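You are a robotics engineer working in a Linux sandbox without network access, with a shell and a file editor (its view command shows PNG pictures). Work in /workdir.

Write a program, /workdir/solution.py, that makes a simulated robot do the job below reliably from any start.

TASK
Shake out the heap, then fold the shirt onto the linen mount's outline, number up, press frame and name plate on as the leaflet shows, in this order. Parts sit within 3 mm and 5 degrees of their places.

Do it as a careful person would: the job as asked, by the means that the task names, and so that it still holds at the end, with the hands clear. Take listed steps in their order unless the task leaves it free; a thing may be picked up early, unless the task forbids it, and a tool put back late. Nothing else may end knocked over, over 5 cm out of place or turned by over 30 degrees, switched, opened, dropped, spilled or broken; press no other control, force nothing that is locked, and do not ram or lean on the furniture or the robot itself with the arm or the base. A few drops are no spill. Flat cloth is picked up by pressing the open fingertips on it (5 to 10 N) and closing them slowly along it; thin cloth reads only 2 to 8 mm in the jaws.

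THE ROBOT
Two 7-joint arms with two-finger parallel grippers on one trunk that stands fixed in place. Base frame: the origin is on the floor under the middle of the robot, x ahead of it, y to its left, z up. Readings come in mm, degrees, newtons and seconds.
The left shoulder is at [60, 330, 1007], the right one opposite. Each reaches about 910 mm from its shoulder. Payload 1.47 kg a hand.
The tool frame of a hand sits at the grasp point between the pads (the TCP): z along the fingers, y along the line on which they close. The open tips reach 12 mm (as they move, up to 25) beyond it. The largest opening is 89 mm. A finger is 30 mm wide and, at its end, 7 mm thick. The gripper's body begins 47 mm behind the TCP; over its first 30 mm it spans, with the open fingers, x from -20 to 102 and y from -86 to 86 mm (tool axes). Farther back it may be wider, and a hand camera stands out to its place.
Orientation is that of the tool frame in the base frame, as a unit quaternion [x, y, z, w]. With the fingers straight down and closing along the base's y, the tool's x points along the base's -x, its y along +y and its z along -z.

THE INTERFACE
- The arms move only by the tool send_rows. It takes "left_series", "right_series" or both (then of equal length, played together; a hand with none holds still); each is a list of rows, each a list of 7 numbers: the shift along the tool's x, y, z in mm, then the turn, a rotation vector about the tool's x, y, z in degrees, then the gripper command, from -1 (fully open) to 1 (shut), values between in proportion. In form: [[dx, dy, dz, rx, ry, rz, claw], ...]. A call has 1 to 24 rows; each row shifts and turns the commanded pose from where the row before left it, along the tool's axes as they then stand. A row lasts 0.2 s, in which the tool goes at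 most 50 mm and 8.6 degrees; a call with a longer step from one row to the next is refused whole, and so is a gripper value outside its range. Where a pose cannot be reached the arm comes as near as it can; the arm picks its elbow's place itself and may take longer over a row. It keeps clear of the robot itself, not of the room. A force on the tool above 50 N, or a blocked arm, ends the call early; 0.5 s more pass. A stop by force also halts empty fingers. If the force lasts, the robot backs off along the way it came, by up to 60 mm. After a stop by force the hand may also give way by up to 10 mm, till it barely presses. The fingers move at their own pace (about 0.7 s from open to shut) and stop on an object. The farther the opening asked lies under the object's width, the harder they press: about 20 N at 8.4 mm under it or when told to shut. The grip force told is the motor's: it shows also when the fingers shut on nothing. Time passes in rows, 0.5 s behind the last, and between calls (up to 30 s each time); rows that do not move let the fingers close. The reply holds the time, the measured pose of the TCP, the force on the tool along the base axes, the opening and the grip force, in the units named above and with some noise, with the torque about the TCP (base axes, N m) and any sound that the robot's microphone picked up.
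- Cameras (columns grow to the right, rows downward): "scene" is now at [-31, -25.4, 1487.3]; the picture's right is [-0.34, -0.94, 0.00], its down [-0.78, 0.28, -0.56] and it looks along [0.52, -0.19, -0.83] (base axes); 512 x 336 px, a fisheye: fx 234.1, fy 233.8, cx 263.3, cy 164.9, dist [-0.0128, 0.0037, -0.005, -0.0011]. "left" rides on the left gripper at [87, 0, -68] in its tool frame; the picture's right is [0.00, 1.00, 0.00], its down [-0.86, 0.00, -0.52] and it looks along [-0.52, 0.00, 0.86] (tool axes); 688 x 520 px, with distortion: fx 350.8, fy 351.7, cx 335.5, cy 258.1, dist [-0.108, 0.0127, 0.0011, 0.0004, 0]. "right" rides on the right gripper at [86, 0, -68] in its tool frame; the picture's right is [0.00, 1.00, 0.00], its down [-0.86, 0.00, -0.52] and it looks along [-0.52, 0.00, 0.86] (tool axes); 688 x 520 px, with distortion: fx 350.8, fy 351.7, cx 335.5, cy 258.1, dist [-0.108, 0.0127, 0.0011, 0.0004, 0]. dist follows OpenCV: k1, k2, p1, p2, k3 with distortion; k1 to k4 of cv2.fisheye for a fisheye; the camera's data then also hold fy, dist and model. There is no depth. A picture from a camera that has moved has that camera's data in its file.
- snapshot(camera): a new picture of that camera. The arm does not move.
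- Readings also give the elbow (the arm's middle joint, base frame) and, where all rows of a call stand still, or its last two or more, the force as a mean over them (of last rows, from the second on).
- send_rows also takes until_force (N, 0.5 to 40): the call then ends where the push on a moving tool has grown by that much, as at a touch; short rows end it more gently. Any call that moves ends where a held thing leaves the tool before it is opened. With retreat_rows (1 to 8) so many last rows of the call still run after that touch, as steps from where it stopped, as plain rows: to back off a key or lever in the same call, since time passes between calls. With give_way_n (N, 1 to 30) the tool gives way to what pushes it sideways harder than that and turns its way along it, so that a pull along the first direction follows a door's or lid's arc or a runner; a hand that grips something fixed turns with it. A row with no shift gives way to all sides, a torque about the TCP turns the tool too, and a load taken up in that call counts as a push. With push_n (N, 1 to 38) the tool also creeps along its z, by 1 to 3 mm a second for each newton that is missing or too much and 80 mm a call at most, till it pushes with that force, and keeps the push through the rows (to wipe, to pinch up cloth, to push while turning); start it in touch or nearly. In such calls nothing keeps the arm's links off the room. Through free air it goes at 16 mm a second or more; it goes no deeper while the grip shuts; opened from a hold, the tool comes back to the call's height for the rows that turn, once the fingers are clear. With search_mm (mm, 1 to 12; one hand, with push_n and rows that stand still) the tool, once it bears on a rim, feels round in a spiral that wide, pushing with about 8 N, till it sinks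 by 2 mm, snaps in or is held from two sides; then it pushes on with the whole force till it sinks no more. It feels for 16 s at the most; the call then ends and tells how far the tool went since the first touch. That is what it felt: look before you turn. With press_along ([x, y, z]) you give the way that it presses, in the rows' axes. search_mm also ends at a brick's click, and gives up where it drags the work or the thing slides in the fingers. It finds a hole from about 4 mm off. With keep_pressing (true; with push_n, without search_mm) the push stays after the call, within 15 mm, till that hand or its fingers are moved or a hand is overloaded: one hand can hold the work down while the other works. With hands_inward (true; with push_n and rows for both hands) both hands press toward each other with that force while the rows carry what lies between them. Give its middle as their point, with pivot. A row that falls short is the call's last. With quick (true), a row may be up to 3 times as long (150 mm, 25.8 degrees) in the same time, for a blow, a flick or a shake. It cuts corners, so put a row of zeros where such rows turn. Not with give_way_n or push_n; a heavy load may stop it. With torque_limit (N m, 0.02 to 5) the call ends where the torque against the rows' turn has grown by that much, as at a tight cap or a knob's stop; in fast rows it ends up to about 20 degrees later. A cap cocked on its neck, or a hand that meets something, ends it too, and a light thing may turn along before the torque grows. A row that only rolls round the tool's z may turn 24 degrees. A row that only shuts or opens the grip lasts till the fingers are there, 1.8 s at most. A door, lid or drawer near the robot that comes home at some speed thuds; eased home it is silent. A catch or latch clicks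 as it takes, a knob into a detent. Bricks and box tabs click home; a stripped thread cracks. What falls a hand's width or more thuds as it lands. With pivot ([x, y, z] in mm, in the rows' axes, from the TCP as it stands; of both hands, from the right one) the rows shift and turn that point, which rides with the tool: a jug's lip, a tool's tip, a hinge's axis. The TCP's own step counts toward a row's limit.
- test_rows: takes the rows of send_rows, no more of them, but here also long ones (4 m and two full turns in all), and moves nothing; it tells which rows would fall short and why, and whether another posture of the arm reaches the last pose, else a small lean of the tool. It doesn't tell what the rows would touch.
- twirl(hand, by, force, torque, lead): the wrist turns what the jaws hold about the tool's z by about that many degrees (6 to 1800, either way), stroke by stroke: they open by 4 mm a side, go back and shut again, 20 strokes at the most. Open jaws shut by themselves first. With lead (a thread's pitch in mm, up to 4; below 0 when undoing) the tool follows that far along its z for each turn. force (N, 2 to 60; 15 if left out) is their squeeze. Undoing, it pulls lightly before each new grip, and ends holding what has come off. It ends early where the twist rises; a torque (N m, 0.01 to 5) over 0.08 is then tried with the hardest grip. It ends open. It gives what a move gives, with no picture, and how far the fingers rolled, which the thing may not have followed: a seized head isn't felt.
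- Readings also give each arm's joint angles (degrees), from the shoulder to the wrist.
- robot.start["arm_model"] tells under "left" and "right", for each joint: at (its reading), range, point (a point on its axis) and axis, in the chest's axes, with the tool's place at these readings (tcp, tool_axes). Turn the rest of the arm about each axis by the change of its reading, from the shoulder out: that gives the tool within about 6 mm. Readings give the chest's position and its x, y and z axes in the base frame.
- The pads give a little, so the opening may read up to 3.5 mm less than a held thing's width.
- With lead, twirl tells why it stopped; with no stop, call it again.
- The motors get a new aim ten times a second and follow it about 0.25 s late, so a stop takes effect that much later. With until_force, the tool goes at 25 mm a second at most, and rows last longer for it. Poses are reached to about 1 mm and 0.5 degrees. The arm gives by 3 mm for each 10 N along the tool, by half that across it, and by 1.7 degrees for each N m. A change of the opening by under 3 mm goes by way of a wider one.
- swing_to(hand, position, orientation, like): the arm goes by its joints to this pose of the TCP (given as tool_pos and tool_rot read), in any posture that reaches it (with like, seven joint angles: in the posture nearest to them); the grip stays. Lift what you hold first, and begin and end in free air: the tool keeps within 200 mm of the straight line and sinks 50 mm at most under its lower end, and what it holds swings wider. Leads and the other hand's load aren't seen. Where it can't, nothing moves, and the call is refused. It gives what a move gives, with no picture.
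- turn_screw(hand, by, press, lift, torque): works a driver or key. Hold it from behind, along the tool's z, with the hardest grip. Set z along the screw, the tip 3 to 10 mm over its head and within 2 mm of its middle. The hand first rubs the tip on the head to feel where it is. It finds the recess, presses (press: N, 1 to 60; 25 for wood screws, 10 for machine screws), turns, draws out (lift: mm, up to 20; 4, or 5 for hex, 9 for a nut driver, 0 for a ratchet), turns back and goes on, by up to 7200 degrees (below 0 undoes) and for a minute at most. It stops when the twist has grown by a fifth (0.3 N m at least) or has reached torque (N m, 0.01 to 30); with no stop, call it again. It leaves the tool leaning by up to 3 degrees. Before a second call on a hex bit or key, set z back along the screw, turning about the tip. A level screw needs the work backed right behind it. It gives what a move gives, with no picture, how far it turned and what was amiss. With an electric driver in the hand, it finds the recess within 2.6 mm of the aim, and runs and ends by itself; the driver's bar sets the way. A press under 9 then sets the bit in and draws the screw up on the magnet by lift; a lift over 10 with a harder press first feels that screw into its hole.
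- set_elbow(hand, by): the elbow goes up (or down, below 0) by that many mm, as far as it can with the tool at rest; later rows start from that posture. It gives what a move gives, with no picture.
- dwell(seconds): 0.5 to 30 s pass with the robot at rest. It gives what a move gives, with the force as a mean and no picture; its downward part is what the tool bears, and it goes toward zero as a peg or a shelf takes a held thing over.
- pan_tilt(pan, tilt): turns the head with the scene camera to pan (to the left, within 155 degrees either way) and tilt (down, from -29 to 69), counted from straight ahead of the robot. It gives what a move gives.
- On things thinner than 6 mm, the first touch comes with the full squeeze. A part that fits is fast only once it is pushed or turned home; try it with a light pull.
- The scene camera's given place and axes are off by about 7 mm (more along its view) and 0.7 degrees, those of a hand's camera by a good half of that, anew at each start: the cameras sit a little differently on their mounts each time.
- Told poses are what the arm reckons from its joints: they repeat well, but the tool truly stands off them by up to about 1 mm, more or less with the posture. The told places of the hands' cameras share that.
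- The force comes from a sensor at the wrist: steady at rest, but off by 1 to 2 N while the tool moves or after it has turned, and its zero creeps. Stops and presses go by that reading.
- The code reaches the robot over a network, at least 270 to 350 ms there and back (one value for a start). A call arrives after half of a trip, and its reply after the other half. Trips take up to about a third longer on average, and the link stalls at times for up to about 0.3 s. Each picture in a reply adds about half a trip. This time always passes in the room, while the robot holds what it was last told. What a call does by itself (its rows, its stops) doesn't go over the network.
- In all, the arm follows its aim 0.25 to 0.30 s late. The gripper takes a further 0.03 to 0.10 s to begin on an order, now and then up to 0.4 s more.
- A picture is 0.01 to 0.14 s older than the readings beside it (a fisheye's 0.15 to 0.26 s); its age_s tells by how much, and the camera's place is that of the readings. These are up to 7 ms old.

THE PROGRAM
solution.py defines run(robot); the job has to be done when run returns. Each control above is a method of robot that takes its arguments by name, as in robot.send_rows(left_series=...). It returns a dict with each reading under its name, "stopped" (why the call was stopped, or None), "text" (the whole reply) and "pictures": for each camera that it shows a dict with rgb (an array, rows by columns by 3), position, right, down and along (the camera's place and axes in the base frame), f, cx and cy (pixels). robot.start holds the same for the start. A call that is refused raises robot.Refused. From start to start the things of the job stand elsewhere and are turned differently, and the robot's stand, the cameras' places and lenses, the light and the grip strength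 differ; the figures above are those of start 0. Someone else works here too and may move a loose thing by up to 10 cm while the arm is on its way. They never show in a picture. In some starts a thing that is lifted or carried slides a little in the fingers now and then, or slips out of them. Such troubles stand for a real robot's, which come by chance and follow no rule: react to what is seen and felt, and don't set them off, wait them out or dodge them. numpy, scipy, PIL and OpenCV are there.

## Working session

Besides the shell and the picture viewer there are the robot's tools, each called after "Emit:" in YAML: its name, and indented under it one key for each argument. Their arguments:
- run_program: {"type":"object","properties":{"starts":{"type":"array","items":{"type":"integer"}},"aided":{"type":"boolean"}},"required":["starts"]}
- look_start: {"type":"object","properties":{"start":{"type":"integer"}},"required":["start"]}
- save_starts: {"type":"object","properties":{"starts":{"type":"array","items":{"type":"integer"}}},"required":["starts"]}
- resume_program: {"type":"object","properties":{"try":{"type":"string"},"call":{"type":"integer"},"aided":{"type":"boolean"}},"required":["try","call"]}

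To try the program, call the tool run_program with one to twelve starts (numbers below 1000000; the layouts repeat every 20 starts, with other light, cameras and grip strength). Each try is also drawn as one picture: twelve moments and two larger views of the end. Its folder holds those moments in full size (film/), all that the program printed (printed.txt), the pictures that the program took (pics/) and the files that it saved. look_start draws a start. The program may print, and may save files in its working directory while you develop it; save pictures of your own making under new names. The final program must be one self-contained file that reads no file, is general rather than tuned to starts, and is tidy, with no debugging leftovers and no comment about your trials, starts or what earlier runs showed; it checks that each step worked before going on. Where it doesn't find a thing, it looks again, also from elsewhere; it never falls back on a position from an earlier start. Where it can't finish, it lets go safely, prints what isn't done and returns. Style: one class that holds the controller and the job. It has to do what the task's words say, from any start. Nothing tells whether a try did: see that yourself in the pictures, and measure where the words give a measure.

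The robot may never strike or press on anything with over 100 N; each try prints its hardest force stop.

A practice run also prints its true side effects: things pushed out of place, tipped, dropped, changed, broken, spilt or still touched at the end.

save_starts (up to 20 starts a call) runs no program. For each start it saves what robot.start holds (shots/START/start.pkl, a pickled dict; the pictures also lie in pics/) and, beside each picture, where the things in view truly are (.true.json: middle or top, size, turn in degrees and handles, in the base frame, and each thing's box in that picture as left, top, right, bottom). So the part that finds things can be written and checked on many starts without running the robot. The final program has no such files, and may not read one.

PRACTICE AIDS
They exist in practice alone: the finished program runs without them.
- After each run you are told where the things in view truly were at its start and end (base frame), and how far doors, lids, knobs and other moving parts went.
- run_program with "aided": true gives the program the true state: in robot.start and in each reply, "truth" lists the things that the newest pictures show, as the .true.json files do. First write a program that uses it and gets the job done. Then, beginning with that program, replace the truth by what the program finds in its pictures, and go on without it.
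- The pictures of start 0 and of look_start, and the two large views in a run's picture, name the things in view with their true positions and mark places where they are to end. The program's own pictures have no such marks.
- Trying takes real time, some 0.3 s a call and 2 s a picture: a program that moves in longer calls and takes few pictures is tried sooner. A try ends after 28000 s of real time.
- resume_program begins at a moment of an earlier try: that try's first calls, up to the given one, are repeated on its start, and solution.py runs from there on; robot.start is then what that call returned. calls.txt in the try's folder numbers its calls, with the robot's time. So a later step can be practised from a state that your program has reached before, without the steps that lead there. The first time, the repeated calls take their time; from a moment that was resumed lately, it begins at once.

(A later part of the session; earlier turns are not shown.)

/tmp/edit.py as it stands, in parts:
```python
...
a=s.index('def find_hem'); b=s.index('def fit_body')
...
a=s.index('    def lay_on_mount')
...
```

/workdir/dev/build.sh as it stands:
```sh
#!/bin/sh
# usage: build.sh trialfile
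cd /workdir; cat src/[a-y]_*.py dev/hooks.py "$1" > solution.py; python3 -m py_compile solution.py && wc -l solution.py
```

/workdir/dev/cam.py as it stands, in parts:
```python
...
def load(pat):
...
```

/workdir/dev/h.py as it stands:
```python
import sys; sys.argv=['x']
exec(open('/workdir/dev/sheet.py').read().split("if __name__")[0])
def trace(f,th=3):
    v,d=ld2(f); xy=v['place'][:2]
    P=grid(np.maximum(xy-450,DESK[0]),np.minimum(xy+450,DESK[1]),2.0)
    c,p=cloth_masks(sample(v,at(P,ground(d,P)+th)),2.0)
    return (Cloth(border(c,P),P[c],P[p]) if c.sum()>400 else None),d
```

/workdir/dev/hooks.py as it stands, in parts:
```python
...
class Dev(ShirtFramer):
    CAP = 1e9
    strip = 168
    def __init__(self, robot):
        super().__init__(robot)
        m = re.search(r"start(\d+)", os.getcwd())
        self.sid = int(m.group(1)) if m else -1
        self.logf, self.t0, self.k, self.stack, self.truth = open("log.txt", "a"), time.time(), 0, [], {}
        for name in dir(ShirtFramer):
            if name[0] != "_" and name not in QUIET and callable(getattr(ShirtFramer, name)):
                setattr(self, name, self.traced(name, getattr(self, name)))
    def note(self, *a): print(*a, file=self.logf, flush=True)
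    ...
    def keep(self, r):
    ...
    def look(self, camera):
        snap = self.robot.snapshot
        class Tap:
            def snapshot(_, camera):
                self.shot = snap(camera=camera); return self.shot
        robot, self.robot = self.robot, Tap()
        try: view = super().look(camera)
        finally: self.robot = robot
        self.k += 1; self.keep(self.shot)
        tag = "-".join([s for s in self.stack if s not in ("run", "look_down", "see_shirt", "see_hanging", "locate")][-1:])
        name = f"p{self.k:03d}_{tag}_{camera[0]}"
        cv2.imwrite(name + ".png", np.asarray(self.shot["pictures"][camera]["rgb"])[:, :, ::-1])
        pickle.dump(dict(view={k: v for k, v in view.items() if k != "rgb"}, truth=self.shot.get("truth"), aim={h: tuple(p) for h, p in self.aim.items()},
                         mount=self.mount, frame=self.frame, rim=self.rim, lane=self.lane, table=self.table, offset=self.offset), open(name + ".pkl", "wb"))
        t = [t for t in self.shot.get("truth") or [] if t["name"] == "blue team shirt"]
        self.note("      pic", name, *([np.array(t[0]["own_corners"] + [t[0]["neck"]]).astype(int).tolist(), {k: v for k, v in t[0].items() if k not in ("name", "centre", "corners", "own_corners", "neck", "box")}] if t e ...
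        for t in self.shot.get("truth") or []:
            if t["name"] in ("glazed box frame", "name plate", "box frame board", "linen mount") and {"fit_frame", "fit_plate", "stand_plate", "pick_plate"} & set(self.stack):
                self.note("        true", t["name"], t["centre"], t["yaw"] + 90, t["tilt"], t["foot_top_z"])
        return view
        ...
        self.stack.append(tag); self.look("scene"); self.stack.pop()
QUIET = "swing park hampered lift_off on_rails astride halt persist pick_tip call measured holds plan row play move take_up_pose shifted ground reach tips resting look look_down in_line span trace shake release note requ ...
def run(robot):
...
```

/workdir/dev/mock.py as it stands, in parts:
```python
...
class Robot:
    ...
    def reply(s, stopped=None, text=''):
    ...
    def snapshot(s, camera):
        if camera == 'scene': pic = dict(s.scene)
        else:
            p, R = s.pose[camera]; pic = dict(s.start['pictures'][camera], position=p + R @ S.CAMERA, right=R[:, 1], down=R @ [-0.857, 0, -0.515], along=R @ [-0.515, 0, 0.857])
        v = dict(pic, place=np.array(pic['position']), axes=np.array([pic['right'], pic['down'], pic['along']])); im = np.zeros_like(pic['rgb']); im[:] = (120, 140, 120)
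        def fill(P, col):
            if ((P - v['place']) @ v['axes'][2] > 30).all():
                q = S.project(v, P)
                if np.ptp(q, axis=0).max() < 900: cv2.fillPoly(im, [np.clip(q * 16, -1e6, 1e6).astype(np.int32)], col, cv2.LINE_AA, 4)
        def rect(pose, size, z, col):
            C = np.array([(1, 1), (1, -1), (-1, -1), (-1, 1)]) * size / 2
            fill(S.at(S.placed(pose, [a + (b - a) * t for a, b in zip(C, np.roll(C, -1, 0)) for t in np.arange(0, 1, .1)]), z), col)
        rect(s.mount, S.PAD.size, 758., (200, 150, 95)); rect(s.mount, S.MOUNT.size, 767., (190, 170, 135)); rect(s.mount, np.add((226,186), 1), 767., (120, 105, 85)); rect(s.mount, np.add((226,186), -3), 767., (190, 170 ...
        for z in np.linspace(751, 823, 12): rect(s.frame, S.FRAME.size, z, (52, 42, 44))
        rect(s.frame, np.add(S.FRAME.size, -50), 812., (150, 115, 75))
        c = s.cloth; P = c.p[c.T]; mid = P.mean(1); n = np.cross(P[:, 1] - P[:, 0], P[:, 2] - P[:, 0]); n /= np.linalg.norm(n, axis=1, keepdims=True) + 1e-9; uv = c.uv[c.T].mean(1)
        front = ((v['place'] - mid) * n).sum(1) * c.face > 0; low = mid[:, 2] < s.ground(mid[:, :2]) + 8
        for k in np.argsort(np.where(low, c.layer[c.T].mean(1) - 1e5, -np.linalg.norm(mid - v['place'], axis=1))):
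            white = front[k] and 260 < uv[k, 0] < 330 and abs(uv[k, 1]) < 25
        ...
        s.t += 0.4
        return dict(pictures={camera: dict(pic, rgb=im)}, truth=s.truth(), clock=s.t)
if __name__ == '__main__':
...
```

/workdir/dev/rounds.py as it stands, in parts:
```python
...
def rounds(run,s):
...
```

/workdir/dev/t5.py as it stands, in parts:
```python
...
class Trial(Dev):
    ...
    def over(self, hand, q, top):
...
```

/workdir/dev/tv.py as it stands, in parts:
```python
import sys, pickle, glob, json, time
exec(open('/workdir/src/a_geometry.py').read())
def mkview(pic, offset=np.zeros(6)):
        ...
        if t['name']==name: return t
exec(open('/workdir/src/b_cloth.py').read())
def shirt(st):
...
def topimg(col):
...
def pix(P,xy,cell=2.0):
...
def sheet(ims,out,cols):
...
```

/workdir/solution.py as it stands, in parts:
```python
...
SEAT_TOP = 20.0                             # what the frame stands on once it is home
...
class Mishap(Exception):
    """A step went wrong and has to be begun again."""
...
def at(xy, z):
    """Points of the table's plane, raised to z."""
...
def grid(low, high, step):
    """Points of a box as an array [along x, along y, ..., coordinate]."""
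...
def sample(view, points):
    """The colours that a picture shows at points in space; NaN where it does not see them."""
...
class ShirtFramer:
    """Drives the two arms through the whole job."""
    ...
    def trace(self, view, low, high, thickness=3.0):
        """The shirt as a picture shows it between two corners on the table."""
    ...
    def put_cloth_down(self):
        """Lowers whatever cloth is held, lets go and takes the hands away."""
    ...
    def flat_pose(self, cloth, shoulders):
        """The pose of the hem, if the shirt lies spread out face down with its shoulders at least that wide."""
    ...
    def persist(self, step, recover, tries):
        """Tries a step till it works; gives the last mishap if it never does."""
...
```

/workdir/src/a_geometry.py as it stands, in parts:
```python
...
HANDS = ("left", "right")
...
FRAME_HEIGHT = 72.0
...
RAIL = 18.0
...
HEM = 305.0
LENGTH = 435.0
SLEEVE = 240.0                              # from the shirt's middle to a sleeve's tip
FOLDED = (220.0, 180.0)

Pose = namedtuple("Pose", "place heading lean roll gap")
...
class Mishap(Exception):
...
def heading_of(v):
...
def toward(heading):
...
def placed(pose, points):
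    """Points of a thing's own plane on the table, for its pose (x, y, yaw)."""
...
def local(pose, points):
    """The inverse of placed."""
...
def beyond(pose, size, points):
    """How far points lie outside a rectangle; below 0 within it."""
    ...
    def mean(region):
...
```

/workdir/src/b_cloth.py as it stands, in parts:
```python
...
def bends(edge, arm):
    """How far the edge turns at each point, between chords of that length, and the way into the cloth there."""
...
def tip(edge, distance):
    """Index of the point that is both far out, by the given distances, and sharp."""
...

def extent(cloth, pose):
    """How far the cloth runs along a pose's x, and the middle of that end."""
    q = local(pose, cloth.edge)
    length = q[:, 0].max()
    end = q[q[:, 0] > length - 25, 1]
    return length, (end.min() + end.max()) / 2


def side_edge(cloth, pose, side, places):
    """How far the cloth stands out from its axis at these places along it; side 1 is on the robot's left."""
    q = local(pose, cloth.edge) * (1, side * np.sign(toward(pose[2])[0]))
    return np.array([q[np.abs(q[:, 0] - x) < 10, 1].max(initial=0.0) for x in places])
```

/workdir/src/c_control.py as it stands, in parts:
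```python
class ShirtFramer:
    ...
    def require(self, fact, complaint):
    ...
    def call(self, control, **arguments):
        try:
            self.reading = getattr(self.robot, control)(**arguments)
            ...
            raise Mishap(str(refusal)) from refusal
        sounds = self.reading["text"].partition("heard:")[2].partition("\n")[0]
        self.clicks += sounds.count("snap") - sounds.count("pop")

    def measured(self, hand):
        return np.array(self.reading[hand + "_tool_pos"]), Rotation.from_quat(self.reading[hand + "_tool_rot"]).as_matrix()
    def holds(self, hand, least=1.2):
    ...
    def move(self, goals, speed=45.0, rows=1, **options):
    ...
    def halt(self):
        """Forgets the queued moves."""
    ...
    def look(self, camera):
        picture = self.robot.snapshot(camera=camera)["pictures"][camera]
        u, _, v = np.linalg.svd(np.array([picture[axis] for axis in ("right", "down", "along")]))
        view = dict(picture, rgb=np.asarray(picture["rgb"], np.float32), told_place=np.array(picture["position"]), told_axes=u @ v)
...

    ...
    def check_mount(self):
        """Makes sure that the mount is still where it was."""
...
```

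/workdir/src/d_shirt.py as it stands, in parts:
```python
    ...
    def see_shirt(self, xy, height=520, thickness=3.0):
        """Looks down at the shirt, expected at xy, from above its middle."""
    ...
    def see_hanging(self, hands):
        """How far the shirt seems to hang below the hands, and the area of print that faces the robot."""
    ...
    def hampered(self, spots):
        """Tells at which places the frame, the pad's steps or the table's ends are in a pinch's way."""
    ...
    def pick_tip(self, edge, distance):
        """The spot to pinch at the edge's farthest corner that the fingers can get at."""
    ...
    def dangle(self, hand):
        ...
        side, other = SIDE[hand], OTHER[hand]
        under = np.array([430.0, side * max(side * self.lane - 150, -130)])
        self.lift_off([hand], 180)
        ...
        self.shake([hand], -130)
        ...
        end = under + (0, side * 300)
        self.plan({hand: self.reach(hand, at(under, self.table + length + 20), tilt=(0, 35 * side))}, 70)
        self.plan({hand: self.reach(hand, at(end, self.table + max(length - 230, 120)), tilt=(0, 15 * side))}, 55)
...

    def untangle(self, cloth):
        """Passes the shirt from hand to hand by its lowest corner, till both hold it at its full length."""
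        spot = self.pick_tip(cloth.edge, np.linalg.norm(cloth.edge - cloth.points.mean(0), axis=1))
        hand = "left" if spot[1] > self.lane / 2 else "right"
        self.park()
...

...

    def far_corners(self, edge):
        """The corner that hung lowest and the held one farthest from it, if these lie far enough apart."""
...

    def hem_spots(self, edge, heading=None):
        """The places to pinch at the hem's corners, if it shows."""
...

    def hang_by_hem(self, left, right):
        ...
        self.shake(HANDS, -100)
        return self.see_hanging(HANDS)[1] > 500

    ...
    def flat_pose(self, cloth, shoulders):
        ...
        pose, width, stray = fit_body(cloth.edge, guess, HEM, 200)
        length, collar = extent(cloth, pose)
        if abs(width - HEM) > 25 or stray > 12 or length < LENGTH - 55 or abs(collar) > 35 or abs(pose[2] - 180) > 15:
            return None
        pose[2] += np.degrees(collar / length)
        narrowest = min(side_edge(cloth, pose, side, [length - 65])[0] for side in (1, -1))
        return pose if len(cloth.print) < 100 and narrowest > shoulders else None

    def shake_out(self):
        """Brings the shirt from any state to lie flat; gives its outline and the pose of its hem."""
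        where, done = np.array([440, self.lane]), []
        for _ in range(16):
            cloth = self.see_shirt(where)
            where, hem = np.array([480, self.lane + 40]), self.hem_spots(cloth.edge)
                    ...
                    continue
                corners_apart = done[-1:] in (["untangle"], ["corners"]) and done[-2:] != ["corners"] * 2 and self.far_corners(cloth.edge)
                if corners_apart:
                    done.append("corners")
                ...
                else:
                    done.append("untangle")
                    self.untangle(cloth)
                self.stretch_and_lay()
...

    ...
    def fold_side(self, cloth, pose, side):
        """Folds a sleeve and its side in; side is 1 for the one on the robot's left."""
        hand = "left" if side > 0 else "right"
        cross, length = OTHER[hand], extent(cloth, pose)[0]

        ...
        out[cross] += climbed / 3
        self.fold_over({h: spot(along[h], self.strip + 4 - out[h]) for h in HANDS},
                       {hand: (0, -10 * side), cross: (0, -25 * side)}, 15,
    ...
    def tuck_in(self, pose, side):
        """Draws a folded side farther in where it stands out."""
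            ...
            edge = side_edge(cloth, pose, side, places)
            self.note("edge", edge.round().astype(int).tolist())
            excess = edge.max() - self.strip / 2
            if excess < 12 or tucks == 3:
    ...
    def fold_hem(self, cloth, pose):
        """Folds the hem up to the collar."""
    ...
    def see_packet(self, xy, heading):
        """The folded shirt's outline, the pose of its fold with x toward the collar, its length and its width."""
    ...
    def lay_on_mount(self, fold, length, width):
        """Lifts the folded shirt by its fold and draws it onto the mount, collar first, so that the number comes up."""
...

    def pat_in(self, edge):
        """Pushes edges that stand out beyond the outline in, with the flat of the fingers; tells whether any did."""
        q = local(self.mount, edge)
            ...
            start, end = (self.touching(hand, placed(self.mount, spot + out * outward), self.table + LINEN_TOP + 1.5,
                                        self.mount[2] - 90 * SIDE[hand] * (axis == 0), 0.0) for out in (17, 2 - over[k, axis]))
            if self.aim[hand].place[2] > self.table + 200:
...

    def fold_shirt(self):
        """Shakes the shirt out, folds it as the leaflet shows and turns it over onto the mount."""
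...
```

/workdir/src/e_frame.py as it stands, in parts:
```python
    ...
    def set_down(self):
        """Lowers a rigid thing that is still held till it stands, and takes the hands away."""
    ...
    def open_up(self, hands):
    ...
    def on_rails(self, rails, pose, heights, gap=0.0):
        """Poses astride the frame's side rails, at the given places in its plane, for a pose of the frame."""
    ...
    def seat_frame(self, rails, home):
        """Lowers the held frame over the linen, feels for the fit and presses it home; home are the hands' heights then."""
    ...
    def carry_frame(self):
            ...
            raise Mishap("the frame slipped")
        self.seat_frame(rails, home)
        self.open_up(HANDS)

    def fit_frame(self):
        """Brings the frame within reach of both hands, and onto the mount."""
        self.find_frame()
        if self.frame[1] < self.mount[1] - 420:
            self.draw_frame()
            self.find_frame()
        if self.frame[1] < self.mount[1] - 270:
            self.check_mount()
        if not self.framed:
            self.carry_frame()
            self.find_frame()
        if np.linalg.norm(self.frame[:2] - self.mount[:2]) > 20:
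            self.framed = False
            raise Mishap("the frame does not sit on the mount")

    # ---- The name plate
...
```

```bash
cd /workdir; cat dev/sub.py; python3 - <<'E'
def sub(p, old, new):
    s=open(p).read(); assert s.count(old)==1,(p,old,s.count(old)); open(p,'w').write(s.replace(old,new))
G,B,C,D,F='src/a_geometry.py','src/b_cloth.py','src/c_control.py','src/d_shirt.py','src/e_frame.py'
sub(G,'''SLEEVE = 240.0                              # from the shirt's middle to a sleeve's tip
FOLDED = (220.0, 180.0)
''','''COLLAR = 105.0                              # between its tips
STRIP = 165.0                               # the width with the sides folded in; the last fold spreads it
FOLDED = (220.0, 180.0)
PATIENCE = 1500.0                           # seconds after which the shirt is not shaken out anew
''')
s=open(B).read(); a=s.index('def extent('); b=s.index('def side_edge(')
s=s[:a]+'''def extent(cloth, pose):
    """How far the cloth runs along a pose's x."""
    return local(pose, cloth.edge)[:, 0].max()


def collar_tips(cloth, pose):
    """Where the collar's two tips lie across the axis of a shirt whose hem has that pose."""
    along, across = local(pose, cloth.edge).T
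    end = across[along > along.max() - 25]
    middle = (end.min() + end.max()) / 2
    return across[[tip(cloth.edge, along - 1000 * (side * (across - middle) < 15)) for side in (-1, 1)]]


'''+s[b:]; open(B,'w').write(s)
s=open(D).read().replace('extent(cloth, pose)[0]','extent(cloth, pose)').replace('self.strip','STRIP'); open(D,'w').write(s)
sub(D,'max(side * self.lane - 150, -130)','max(side * self.lane - 50, -130)')
sub(D,'self.table + length + 20), tilt','self.table + min(length + 55, 600)), tilt')
sub(D,'''    def untangle(self, cloth):
        """Passes the shirt from hand to hand by its lowest corner, till both hold it at its full length."""
        spot = self.pick_tip(cloth.edge, np.linalg.norm(cloth.edge - cloth.points.mean(0), axis=1))
''','''    def untangle(self, cloth, laid):
        """Passes the shirt from hand to hand by its lowest corner, till both hold it at its full length.

        Of a shirt that was laid out, the nearest corner hung free and so is not rolled up.
        """
        spot = self.pick_tip(cloth.edge, -cloth.edge[:, 0] if laid else np.linalg.norm(cloth.edge - cloth.points.mean(0), axis=1))
''')
s=open(D).read(); a=s.index('    def far_corners('); b=s.index('    def hem_spots(')
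s=s[:a]+'''    def far_corners(self, edge, least):
        """The corner that hung lowest, by at least that much, and the held one farthest from it; or None."""
        ends = [self.pick_tip(edge, side * edge[:, 1] + edge[:, 0] / 2) for side in (1, -1)]
        depth = (edge - ends[0]) @ toward(heading_of(ends[0] - ends[1]) + 90)
        low = self.pick_tip(edge, depth)
        far = max(ends, key=lambda end: np.linalg.norm(end - low))
        return [low, far] if depth.max() > least and np.linalg.norm(far - low) > 340 else None

'''+s[b:]; open(D,'w').write(s)
sub(D,'self.see_hanging(HANDS)[1] > 500','self.see_hanging(HANDS)[1] > 1800')
sub(D,'''        length, collar = extent(cloth, pose)
        if abs(width - HEM) > 25 or stray > 12 or length < LENGTH - 55 or abs(collar) > 35 or abs(pose[2] - 180) > 15:
            return None
        pose[2] += np.degrees(collar / length)
''','''        length, collar = extent(cloth, pose), collar_tips(cloth, pose)
        if (abs(width - HEM) > 25 or stray > 12 or length < LENGTH - 55 or abs(pose[2] - 180) > 15
                or abs(collar.mean()) > 35 or abs(np.ptp(collar) - COLLAR) > 30):
            return None
        pose[2] += np.degrees((collar.mean() + 5) / length)     # the folds draw the collar that far to the right
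''')
sub(D,'''        for _ in range(16):
            cloth = self.see_shirt(where)''','''        while self.reading["clock"] < PATIENCE:
            cloth = self.see_shirt(where)''')
sub(D,'''                corners_apart = done[-1:] in (["untangle"], ["corners"]) and done[-2:] != ["corners"] * 2 and self.far_corners(cloth.edge)
''','''                least = {"untangle": 170, "corners": 230}.get(done[-1]) if done and done[-3:] != ["corners"] * 3 else None
                corners_apart = least and self.far_corners(cloth.edge, least)
''')
sub(D,'''                    done.append("untangle")
                    self.untangle(cloth)''','''                    done.append("untangle")
                    self.untangle(cloth, laid=len(done) > 1 and done[-2] != "mishap")''')
sub(D,'''            self.note("edge", edge.round().astype(int).tolist())
''','')
sub(D,'''    def pat_in(self, edge):
        """Pushes edges that stand out beyond the outline in, with the flat of the fingers; tells whether any did."""''','''    def pat_in(self, edge, depth):
        """Pushes edges that stand out to that depth within the outline, with the flat of the fingers; tells whether any did."""''')
sub(D,'(17, 2 - over[k, axis])','(17, -depth - over[k, axis])')
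s=open(D).read(); a=s.index('    def fold_shirt(')
s=s[:a]+'''    def tidy_shirt(self):
        """Pats the shirt into the mount's outline, and checks that it lies there neatly with its number up."""
        for pats in range(4):
            cloth, _, _, width = self.see_packet(self.mount[:2], self.mount[2])
            self.require(len(cloth.print) > 150 and beyond(self.mount, FOLDED, cloth.edge).max() < 45, "the fold came apart")
            if pats == 3 or not self.pat_in(cloth.edge, 4 * pats - 2):
                break
        q = local(self.mount, cloth.edge)
        sides = np.abs([q.min(0), q.max(0)]) - np.array(FOLDED) / 2
        self.require(sides.max() < 15 and sides.min() > -22 and np.abs(sides.sum(0)).max() < 23 and width > FOLDED[1] - 24
                     and abs(local(self.mount, cloth.print)[:, 1].mean()) < 22, "the shirt does not lie neatly in the outline")

    def mount_shirt(self):
        """Shakes the shirt out, folds it as the leaflet shows and turns it over onto the mount."""
        cloth, pose = self.shake_out()
        for side in (-1, 1):
            self.fold_side(cloth, pose, side)
            cloth = self.tuck_in(pose, side)
        self.fold_hem(cloth, pose)
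        _, fold, length, width = self.see_packet(placed(pose, (0.75 * LENGTH, 0)), pose[2])
        self.require(abs(length - FOLDED[0]) < 22 and -32 < width - FOLDED[1] < 20, "the folded shirt has not the outline's size")
        self.check_mount()
        self.lay_on_mount(fold, length, width)
        self.tidy_shirt()
'''; open(D,'w').write(s)
sub(F,'''        self.seat_frame(rails, home)
        self.open_up(HANDS)
''','''        try:
            self.seat_frame(rails, home)
        except Mishap:
            self.take_frame_back(rails, clear)
            raise
        self.open_up(HANDS)

    def take_frame_back(self, rails, clear):
        """Returns a frame that does not fit to the lane, and looks at the mount and the shirt again."""
        self.halt()
        if all(self.holds(hand, RAIL - 6) for hand in HANDS):
            self.move(self.on_rails(rails, self.mount, clear), 12)
            self.frame, self.rim = self.mount - (0, 360, 0), FRAME_HEIGHT
            self.move(self.on_rails(rails, self.frame, clear), 25)
            self.set_down()
            self.check_mount()
            self.tidy_shirt()
''')
sub(C,'''        sounds = self.reading["text"].partition("heard:")[2].partition("\\n")[0]
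        self.clicks += sounds.count("snap") - sounds.count("pop")
''','''        self.listen(self.reading)

    def listen(self, reply):
        sounds = reply["text"].partition("heard:")[2].partition("\\n")[0]
        self.clicks += sounds.count("snap") - sounds.count("pop")
''')
sub(C,'''        picture = self.robot.snapshot(camera=camera)["pictures"][camera]
''','''        reply = self.robot.snapshot(camera=camera)
        self.listen(reply)
        picture = reply["pictures"][camera]
''')
sub('dev/hooks.py','    strip = 168\n','')
sub('dev/hooks.py','require found feel_down','require found listen feel_down')
sub('dev/hooks.py','''        self.k += 1; self.keep(self.shot)
''','''        self.k += 1; self.keep(self.shot)
        if self.k < 8: self.note("SHOT", sorted(self.shot), self.shot["text"][:300].replace("\\n", " | "))
''')
sub('dev/mock.py',"return dict(pictures={camera","return dict(text='', pictures={camera")
sub('dev/widths.py','xxxx','xxxx') if False else None
E
grep -n "extent" dev/*.py src/*.py; python3 -c "
import pickle; d=pickle.load(open('/workdir/shots/0/start.pkl','rb')); print(sorted(d))"; grep -rn "snapshot" dev/e*.py dev/base.py | head -3
```

```text
def sub(f,a,b,count=1):
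    f=f if '/' in f else __import__('glob').glob('/workdir/src/'+f+'_*.py')[0]
    s=open(f).read(); assert s.count(a)>=1,a; assert count!=1 or s.count(a)==1,('many',a); open(f,'w').write(s.replace(a,b))
dev/widths.py:11:            pose=np.array(eval(m.group(1))); c,d=trace(last); ln=extent(c,pose)[0]; n=0; k=0
dev/widths.py:14:            c,d=trace(last,7); ln=extent(c,pose)[0]
dev/widths.py:20:                ln=extent(c,fold)[0]; print('   packet    %3d'%ln,*[side_edge(c,fold,s,[20,60,100,140,170,195]).round().astype(int) for s in (1,-1)],'w',m.group(3))
src/b_cloth.py:99:def extent(cloth, pose):
src/d_shirt.py:225:        length, collar = extent(cloth, pose), collar_tips(cloth, pose)
src/d_shirt.py:281:        cross, length = OTHER[hand], extent(cloth, pose)
src/d_shirt.py:306:            places = np.arange(15, extent(cloth, pose) - 20, 10)
src/d_shirt.py:322:        length = extent(cloth, pose)
src/d_shirt.py:338:        return cloth, pose, extent(cloth, pose), width
['arm_model', 'chest axes', 'chest position', 'clock', 'head pan, tilt', 'left_elbow', 'left_finger_force', 'left_finger_gap', 'left_force', 'left_ft_torque', 'left_joint angles', 'left_tool_pos', 'left_tool_rot', 'pictures', 'right_elbow', 'right_finger_force', 'right_finger_gap', 'right_force', 'right_ft_torque', 'right_joint angles', 'right_tool_pos', 'right_tool_rot', 'stopped', 'text']
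dev/base.py:71:        r = self.call("snapshot", camera=cam)
```

```bash
cd /workdir; sed -i 's/extent(c,pose)\[0\]/extent(c,pose)/g; s/extent(c,fold)\[0\]/extent(c,fold)/' dev/widths.py; cat dev/tv.py | head -8
cat > dev/t6.py <<'E'
class Trial(Dev):
    CAP = 5200
    refused = False
    def require(self, fact, complaint):
        if not fact:
            self.note("REQUIRE FAILED", complaint)
            if not any(w in complaint for w in ("neatly", "outline's size", "folded straight")): raise Mishap(complaint)
    def see_packet(self, xy, heading):
        r = super().see_packet(xy, heading)
        if np.linalg.norm(xy - self.mount[:2]) < 1:
            q = local(self.mount, r[0].edge)
            self.note("ONMOUNT sides", (np.abs([q.min(0), q.max(0)]) - np.array(FOLDED) / 2).round().tolist(), "size", round(r[2]), round(r[3]), "print", local(self.mount, r[0].print).mean(0).round())
        return r
    def seat_frame(self, rails, home):
        if self.sid % 2 and not self.refused:
            self.refused = True
            self.move(self.on_rails(rails, self.mount, {hand: home[hand] + 20 for hand in HANDS}), 12)
            self.frame, self.rim = self.mount.copy(), SEAT_TOP + FRAME_HEIGHT
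            raise Mishap("pretended")
        return super().seat_frame(rails, home)
    def run(self):
        self.note(self.persist(self.survey, self.halt, 3))
        m = self.persist(self.mount_shirt, self.put_cloth_down, 1)
        if time.time() - self.t0 < (2650 if not m else 3200):
            self.note("AGAIN", m); self.put_cloth_down(); m = self.persist(self.mount_shirt, self.put_cloth_down, 1)
        print("shirt", m); self.note("RESULT", m)
        if m: return
        for step in (self.fit_frame, self.fit_plate):
            m = self.persist(step, self.set_down, 6)
            print(step.__name__, m); self.note("RESULT", m)
            if m: break
E
dev/build.sh dev/t6.py
cat > /tmp/fc.py <<'E'
import sys; sys.argv=['x','-']
exec(open('/workdir/dev/rounds.py').read())
import solution as SS
j=SS.ShirtFramer.__new__(SS.ShirtFramer); j.table=740
ims=[]; cell=3.0
for run,ss in (('017',range(84,96)),('014',(40,41,42,45,46,47,48,49,51,53,56,59))):
  for s in ss:
    R=rounds(run,s)
    for k,r in enumerate(R):
        c,d=trace(r['f']); j.mount,j.frame,j.rim=d['mount'],d['frame'],d['rim']
        if r['act']=='FLAT': print(s,'flat',j.flat_pose(c,135)); continue
        if k==0 or r['act']=='H' or R[k-1]['act']=='H': continue
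        fc=j.far_corners(c.edge,170); f2=j.far_corners(c.edge,230)
        v,d=ld2(r['f']); m=np.array([520,d['lane']+10]); P=grid(m-(220,310),m+(220,310),cell); im=topimg(sample(v,at(P,743)))
        for k,p in enumerate(shirt(d)): cv2.putText(im,'abABn'[k],tuple(np.add(pix(P,p,cell),(-3,3))),0,0.36,(0,255,255),1,cv2.LINE_AA)
        for p in fc or []: cv2.circle(im,pix(P,p,cell),5,(0,0,255) if f2 else (255,0,255),1)
        if not fc: cv2.circle(im,pix(P,j.pick_tip(c.edge,-c.edge[:,0]),cell),5,(0,255,0),1)
        cv2.putText(im,f"{s} "+r['f'].split('/')[-1][1:4],(2,im.shape[0]-4),0,0.4,(255,255,255),1,cv2.LINE_AA); ims.append(im)
sheet(ims,'/tmp/a.png',8)
E
python3 /tmp/fc.py
```

```text
import sys, pickle, glob, json, time
exec(open('/workdir/src/a_geometry.py').read())
def mkview(pic, offset=np.zeros(6)):
    u,_,v=np.linalg.svd(np.array([pic["right"],pic["down"],pic["along"]],float))
    return corrected(dict(pic, rgb=np.asarray(pic["rgb"],np.float32), told_place=np.array(pic["position"],float), told_axes=u@v), offset)
def ld(f):
    d=pickle.load(open(f,'rb')); return mkview(d['pic']), d.get('state')
def tr(st,name):
1523 solution.py
84 flat [702.61820954   3.64656936 177.1356131 ]
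86 flat None
88 flat [682.97425755   8.80303068 180.0667087 ]
89 flat [704.10272472   2.76994847 179.33069016]
90 flat [704.1898252   11.58107318 184.23590416]
91 flat [697.75672542  10.35987487 180.9179544 ]
92 flat [689.26167306   1.01293303 180.00258924]
94 flat [705.06081902 -95.61981353 179.69561666]
95 flat [682.98114614   8.41534414 181.76562719]
40 flat [694.4931705    9.28036457 181.2378225 ]
41 flat [708.29782951   7.79608025 182.71577863]
42 flat [703.87906834   7.41886948 184.6116909 ]
46 flat [702.70157118 -98.4349393  180.51616633]
47 flat [702.23337864 -89.25816135 182.20496539]
49 flat None
51 flat [698.03455189   7.15314466 179.82483362]
53 flat [705.91064    -95.3254316  181.04387472]
56 flat [699.29952409 106.95734334 179.70282666]
59 flat [706.68068278 -93.3543662  178.91963859]
```

View /tmp/a.png

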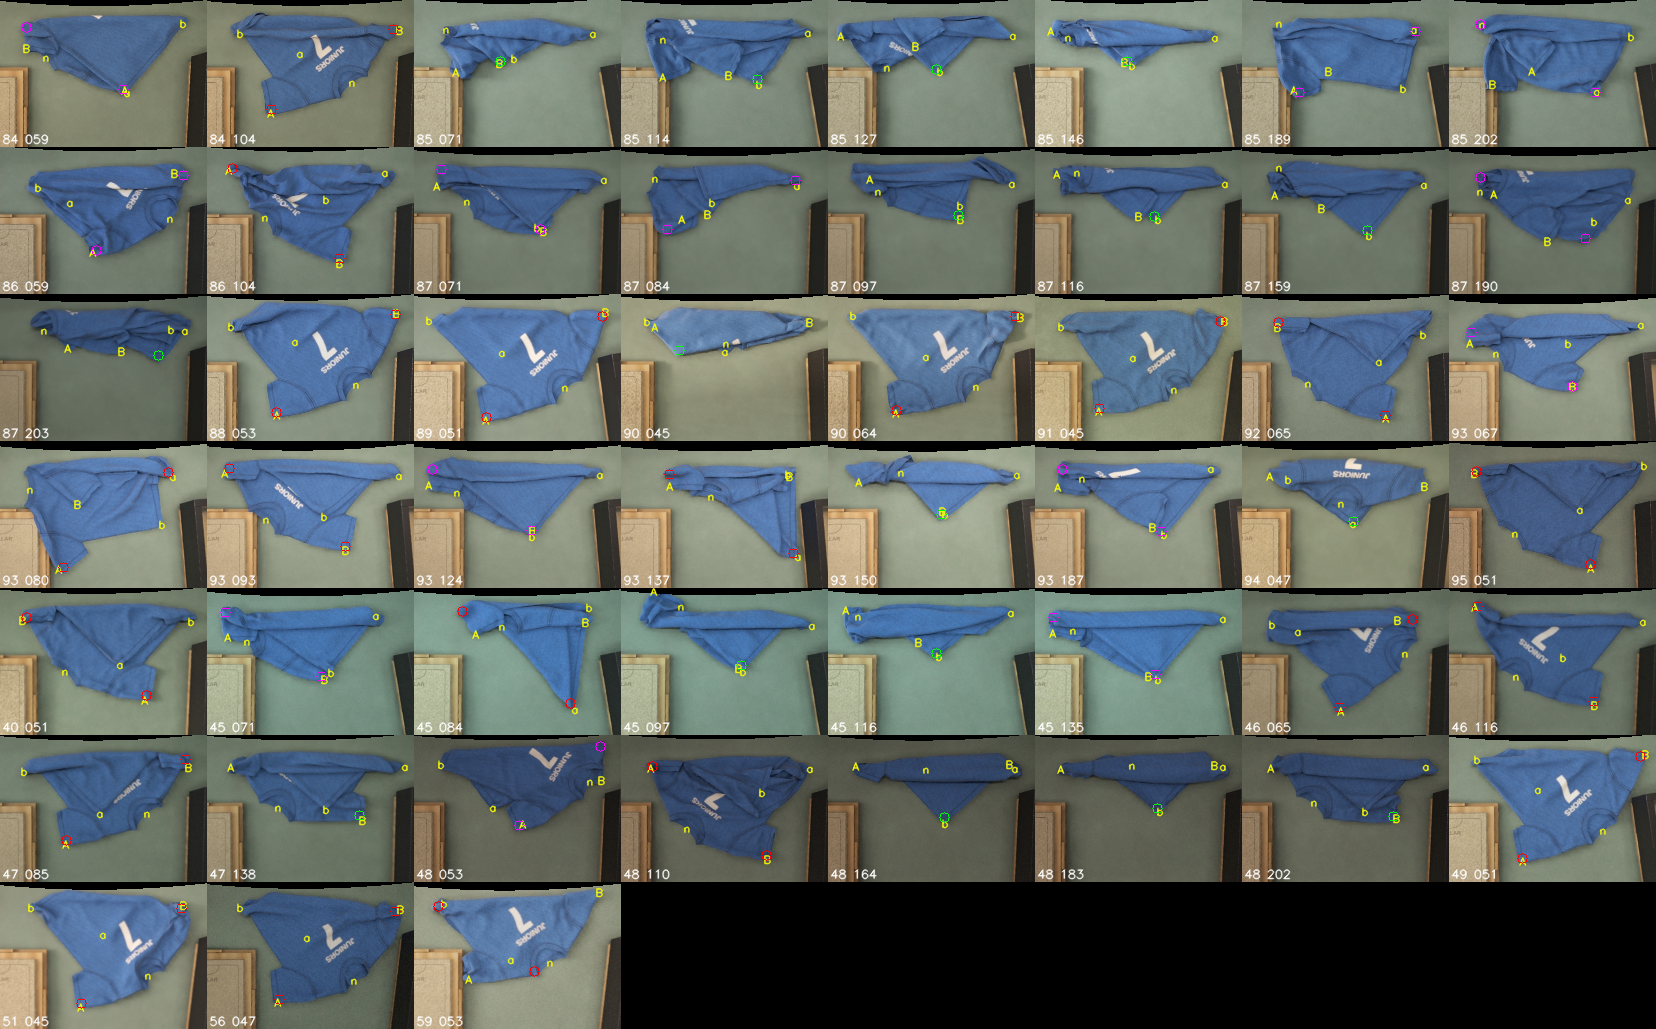

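```bash
cd /workdir; python3 - <<'E'
import sys; sys.path.insert(0,'dev')
from sub import sub
sub('d','''        """The spot to pinch at the edge's farthest corner that the fingers can get at."""
        spots = edge + 16 * bends(edge, 30)[1]
        return spots[tip(edge, distance - 300 * self.hampered(spots))]
''','''        """The spot to pinch at the edge's farthest corner, or as near to it as the fingers can get."""
        spots = edge + 16 * bends(edge, 30)[1]
        return spots[(np.linalg.norm(spots - spots[tip(edge, distance)], axis=1) + 300 * self.hampered(spots)).argmin()]
''')
sub('d','''    def far_corners(self, edge, least):
        """The corner that hung lowest, by at least that much, and the held one farthest from it; or None."""''','''    def far_corners(self, edge):
        """The corner that hung lowest and the held one farthest from it, if the shirt has unrolled that far."""''')
sub('d','depth.max() > least and','depth.max() > 215 and')
sub('d','''                least = {"untangle": 170, "corners": 230}.get(done[-1]) if done and done[-3:] != ["corners"] * 3 else None
                corners_apart = least and self.far_corners(cloth.edge, least)
''','''                stretched = done[-1:] in (["untangle"], ["corners"]) and done[-3:] != ["corners"] * 3
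                corners_apart = stretched and self.far_corners(cloth.edge)
''')
E
dev/build.sh dev/t6.py; sed -i 's/j.far_corners(c.edge,170); f2=j.far_corners(c.edge,230)/f2=j.far_corners(c.edge)/' /tmp/fc.py; python3 /tmp/fc.py >/dev/null; (timeout 400 python3 dev/mock.py 96 heap 2>&1 | cut -c1-200 | tail; grep -c . /tmp/mock/m_start96/log.txt; grep -E "Traceback|RESULT|ONMOUNT|AGAIN" /tmp/mock/m_start96/log.txt)
```

```text
1523 solution.py
shirt None
g the fingers missed the frame's rail
1667
ONMOUNT sides [[-0.0, 24.0], [-4.0, 4.0]] size 212 184 print [-17.   1.]
AGAIN the fold came apart
ONMOUNT sides [[-10.0, -4.0], [9.0, 5.0]] size 214 164 print [ 4. -3.]
RESULT None
RESULT the fingers missed the frame's rail
```

View /tmp/a.png

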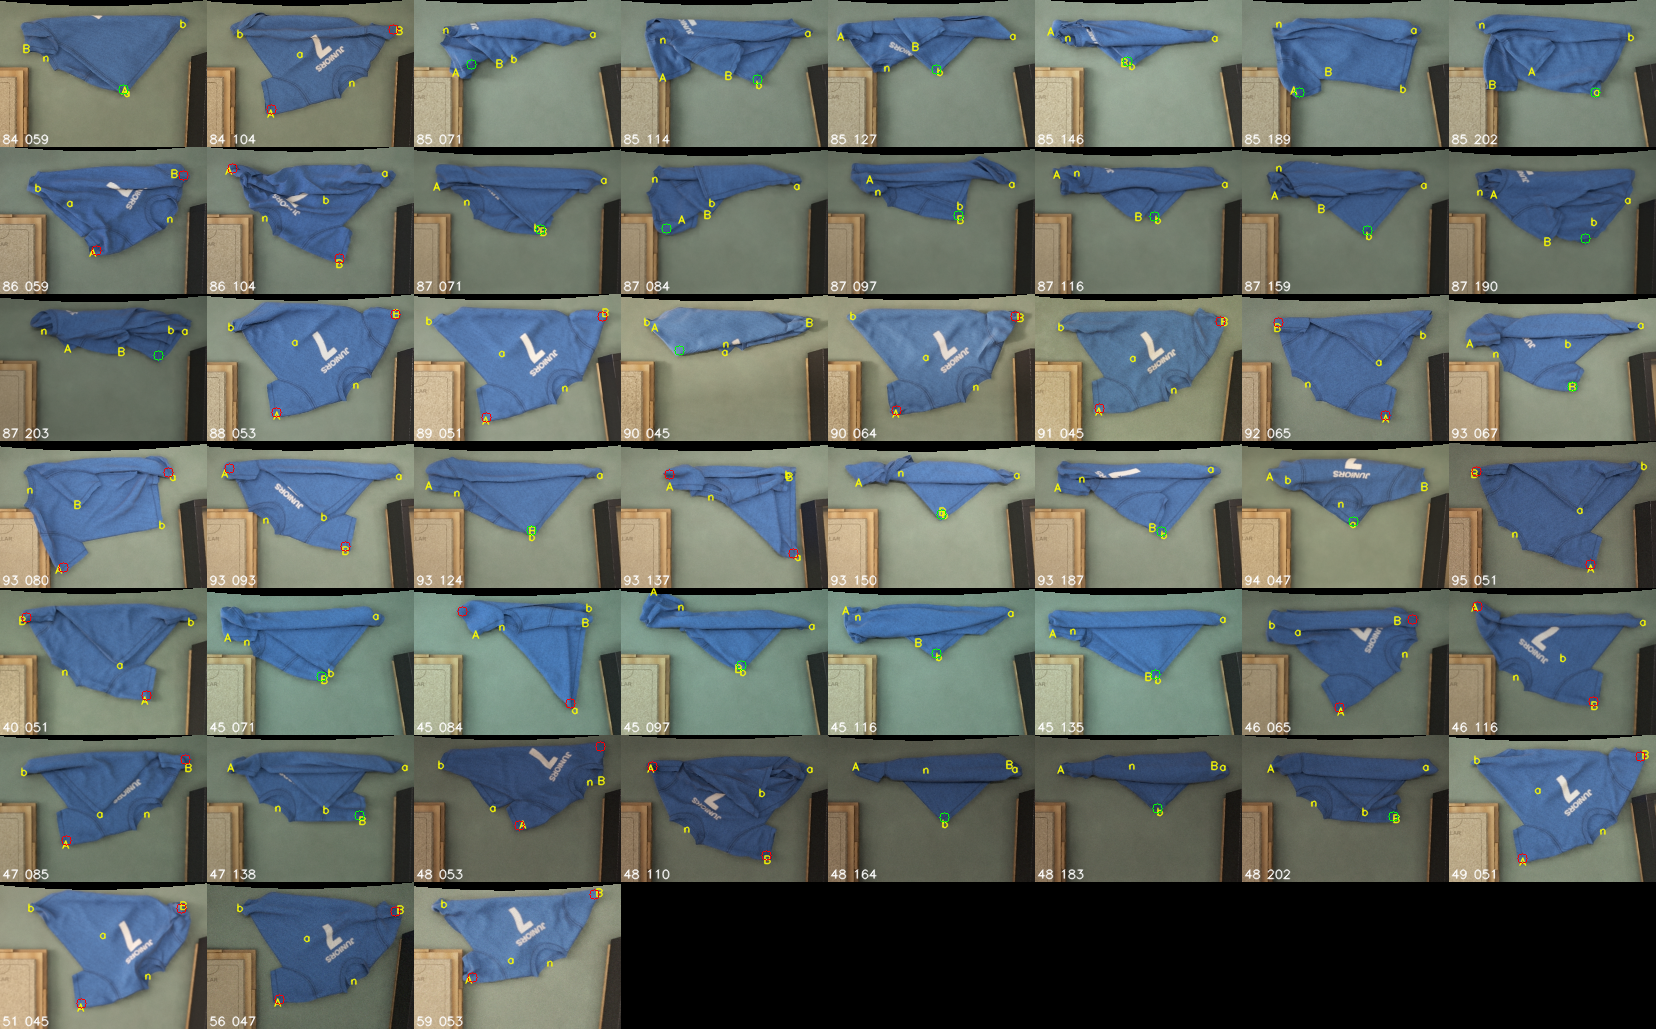

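```bash
cd /workdir; grep -h "< see_packet" runs/01[47]_start*/log.txt | grep -oE "print=[0-9]+" | cut -d= -f2 | sort -n | tr '\n' ' '
```

```text
0 0 0 0 0 0 0 0 0 0 0 0 0 0 0 0 0 0 0 1248 1280 1312 1316 1316 1320 1332 1344 1360 1364 1368 1380 1384 1408 1412 1432 1432 1496 1508 1516 1532 1548 1548 1564 1572 1608 1624 1640 1644 3172 3284 3628 3644 3648 3648 3672 3672 3716 3720 3772 3868 4032 
```

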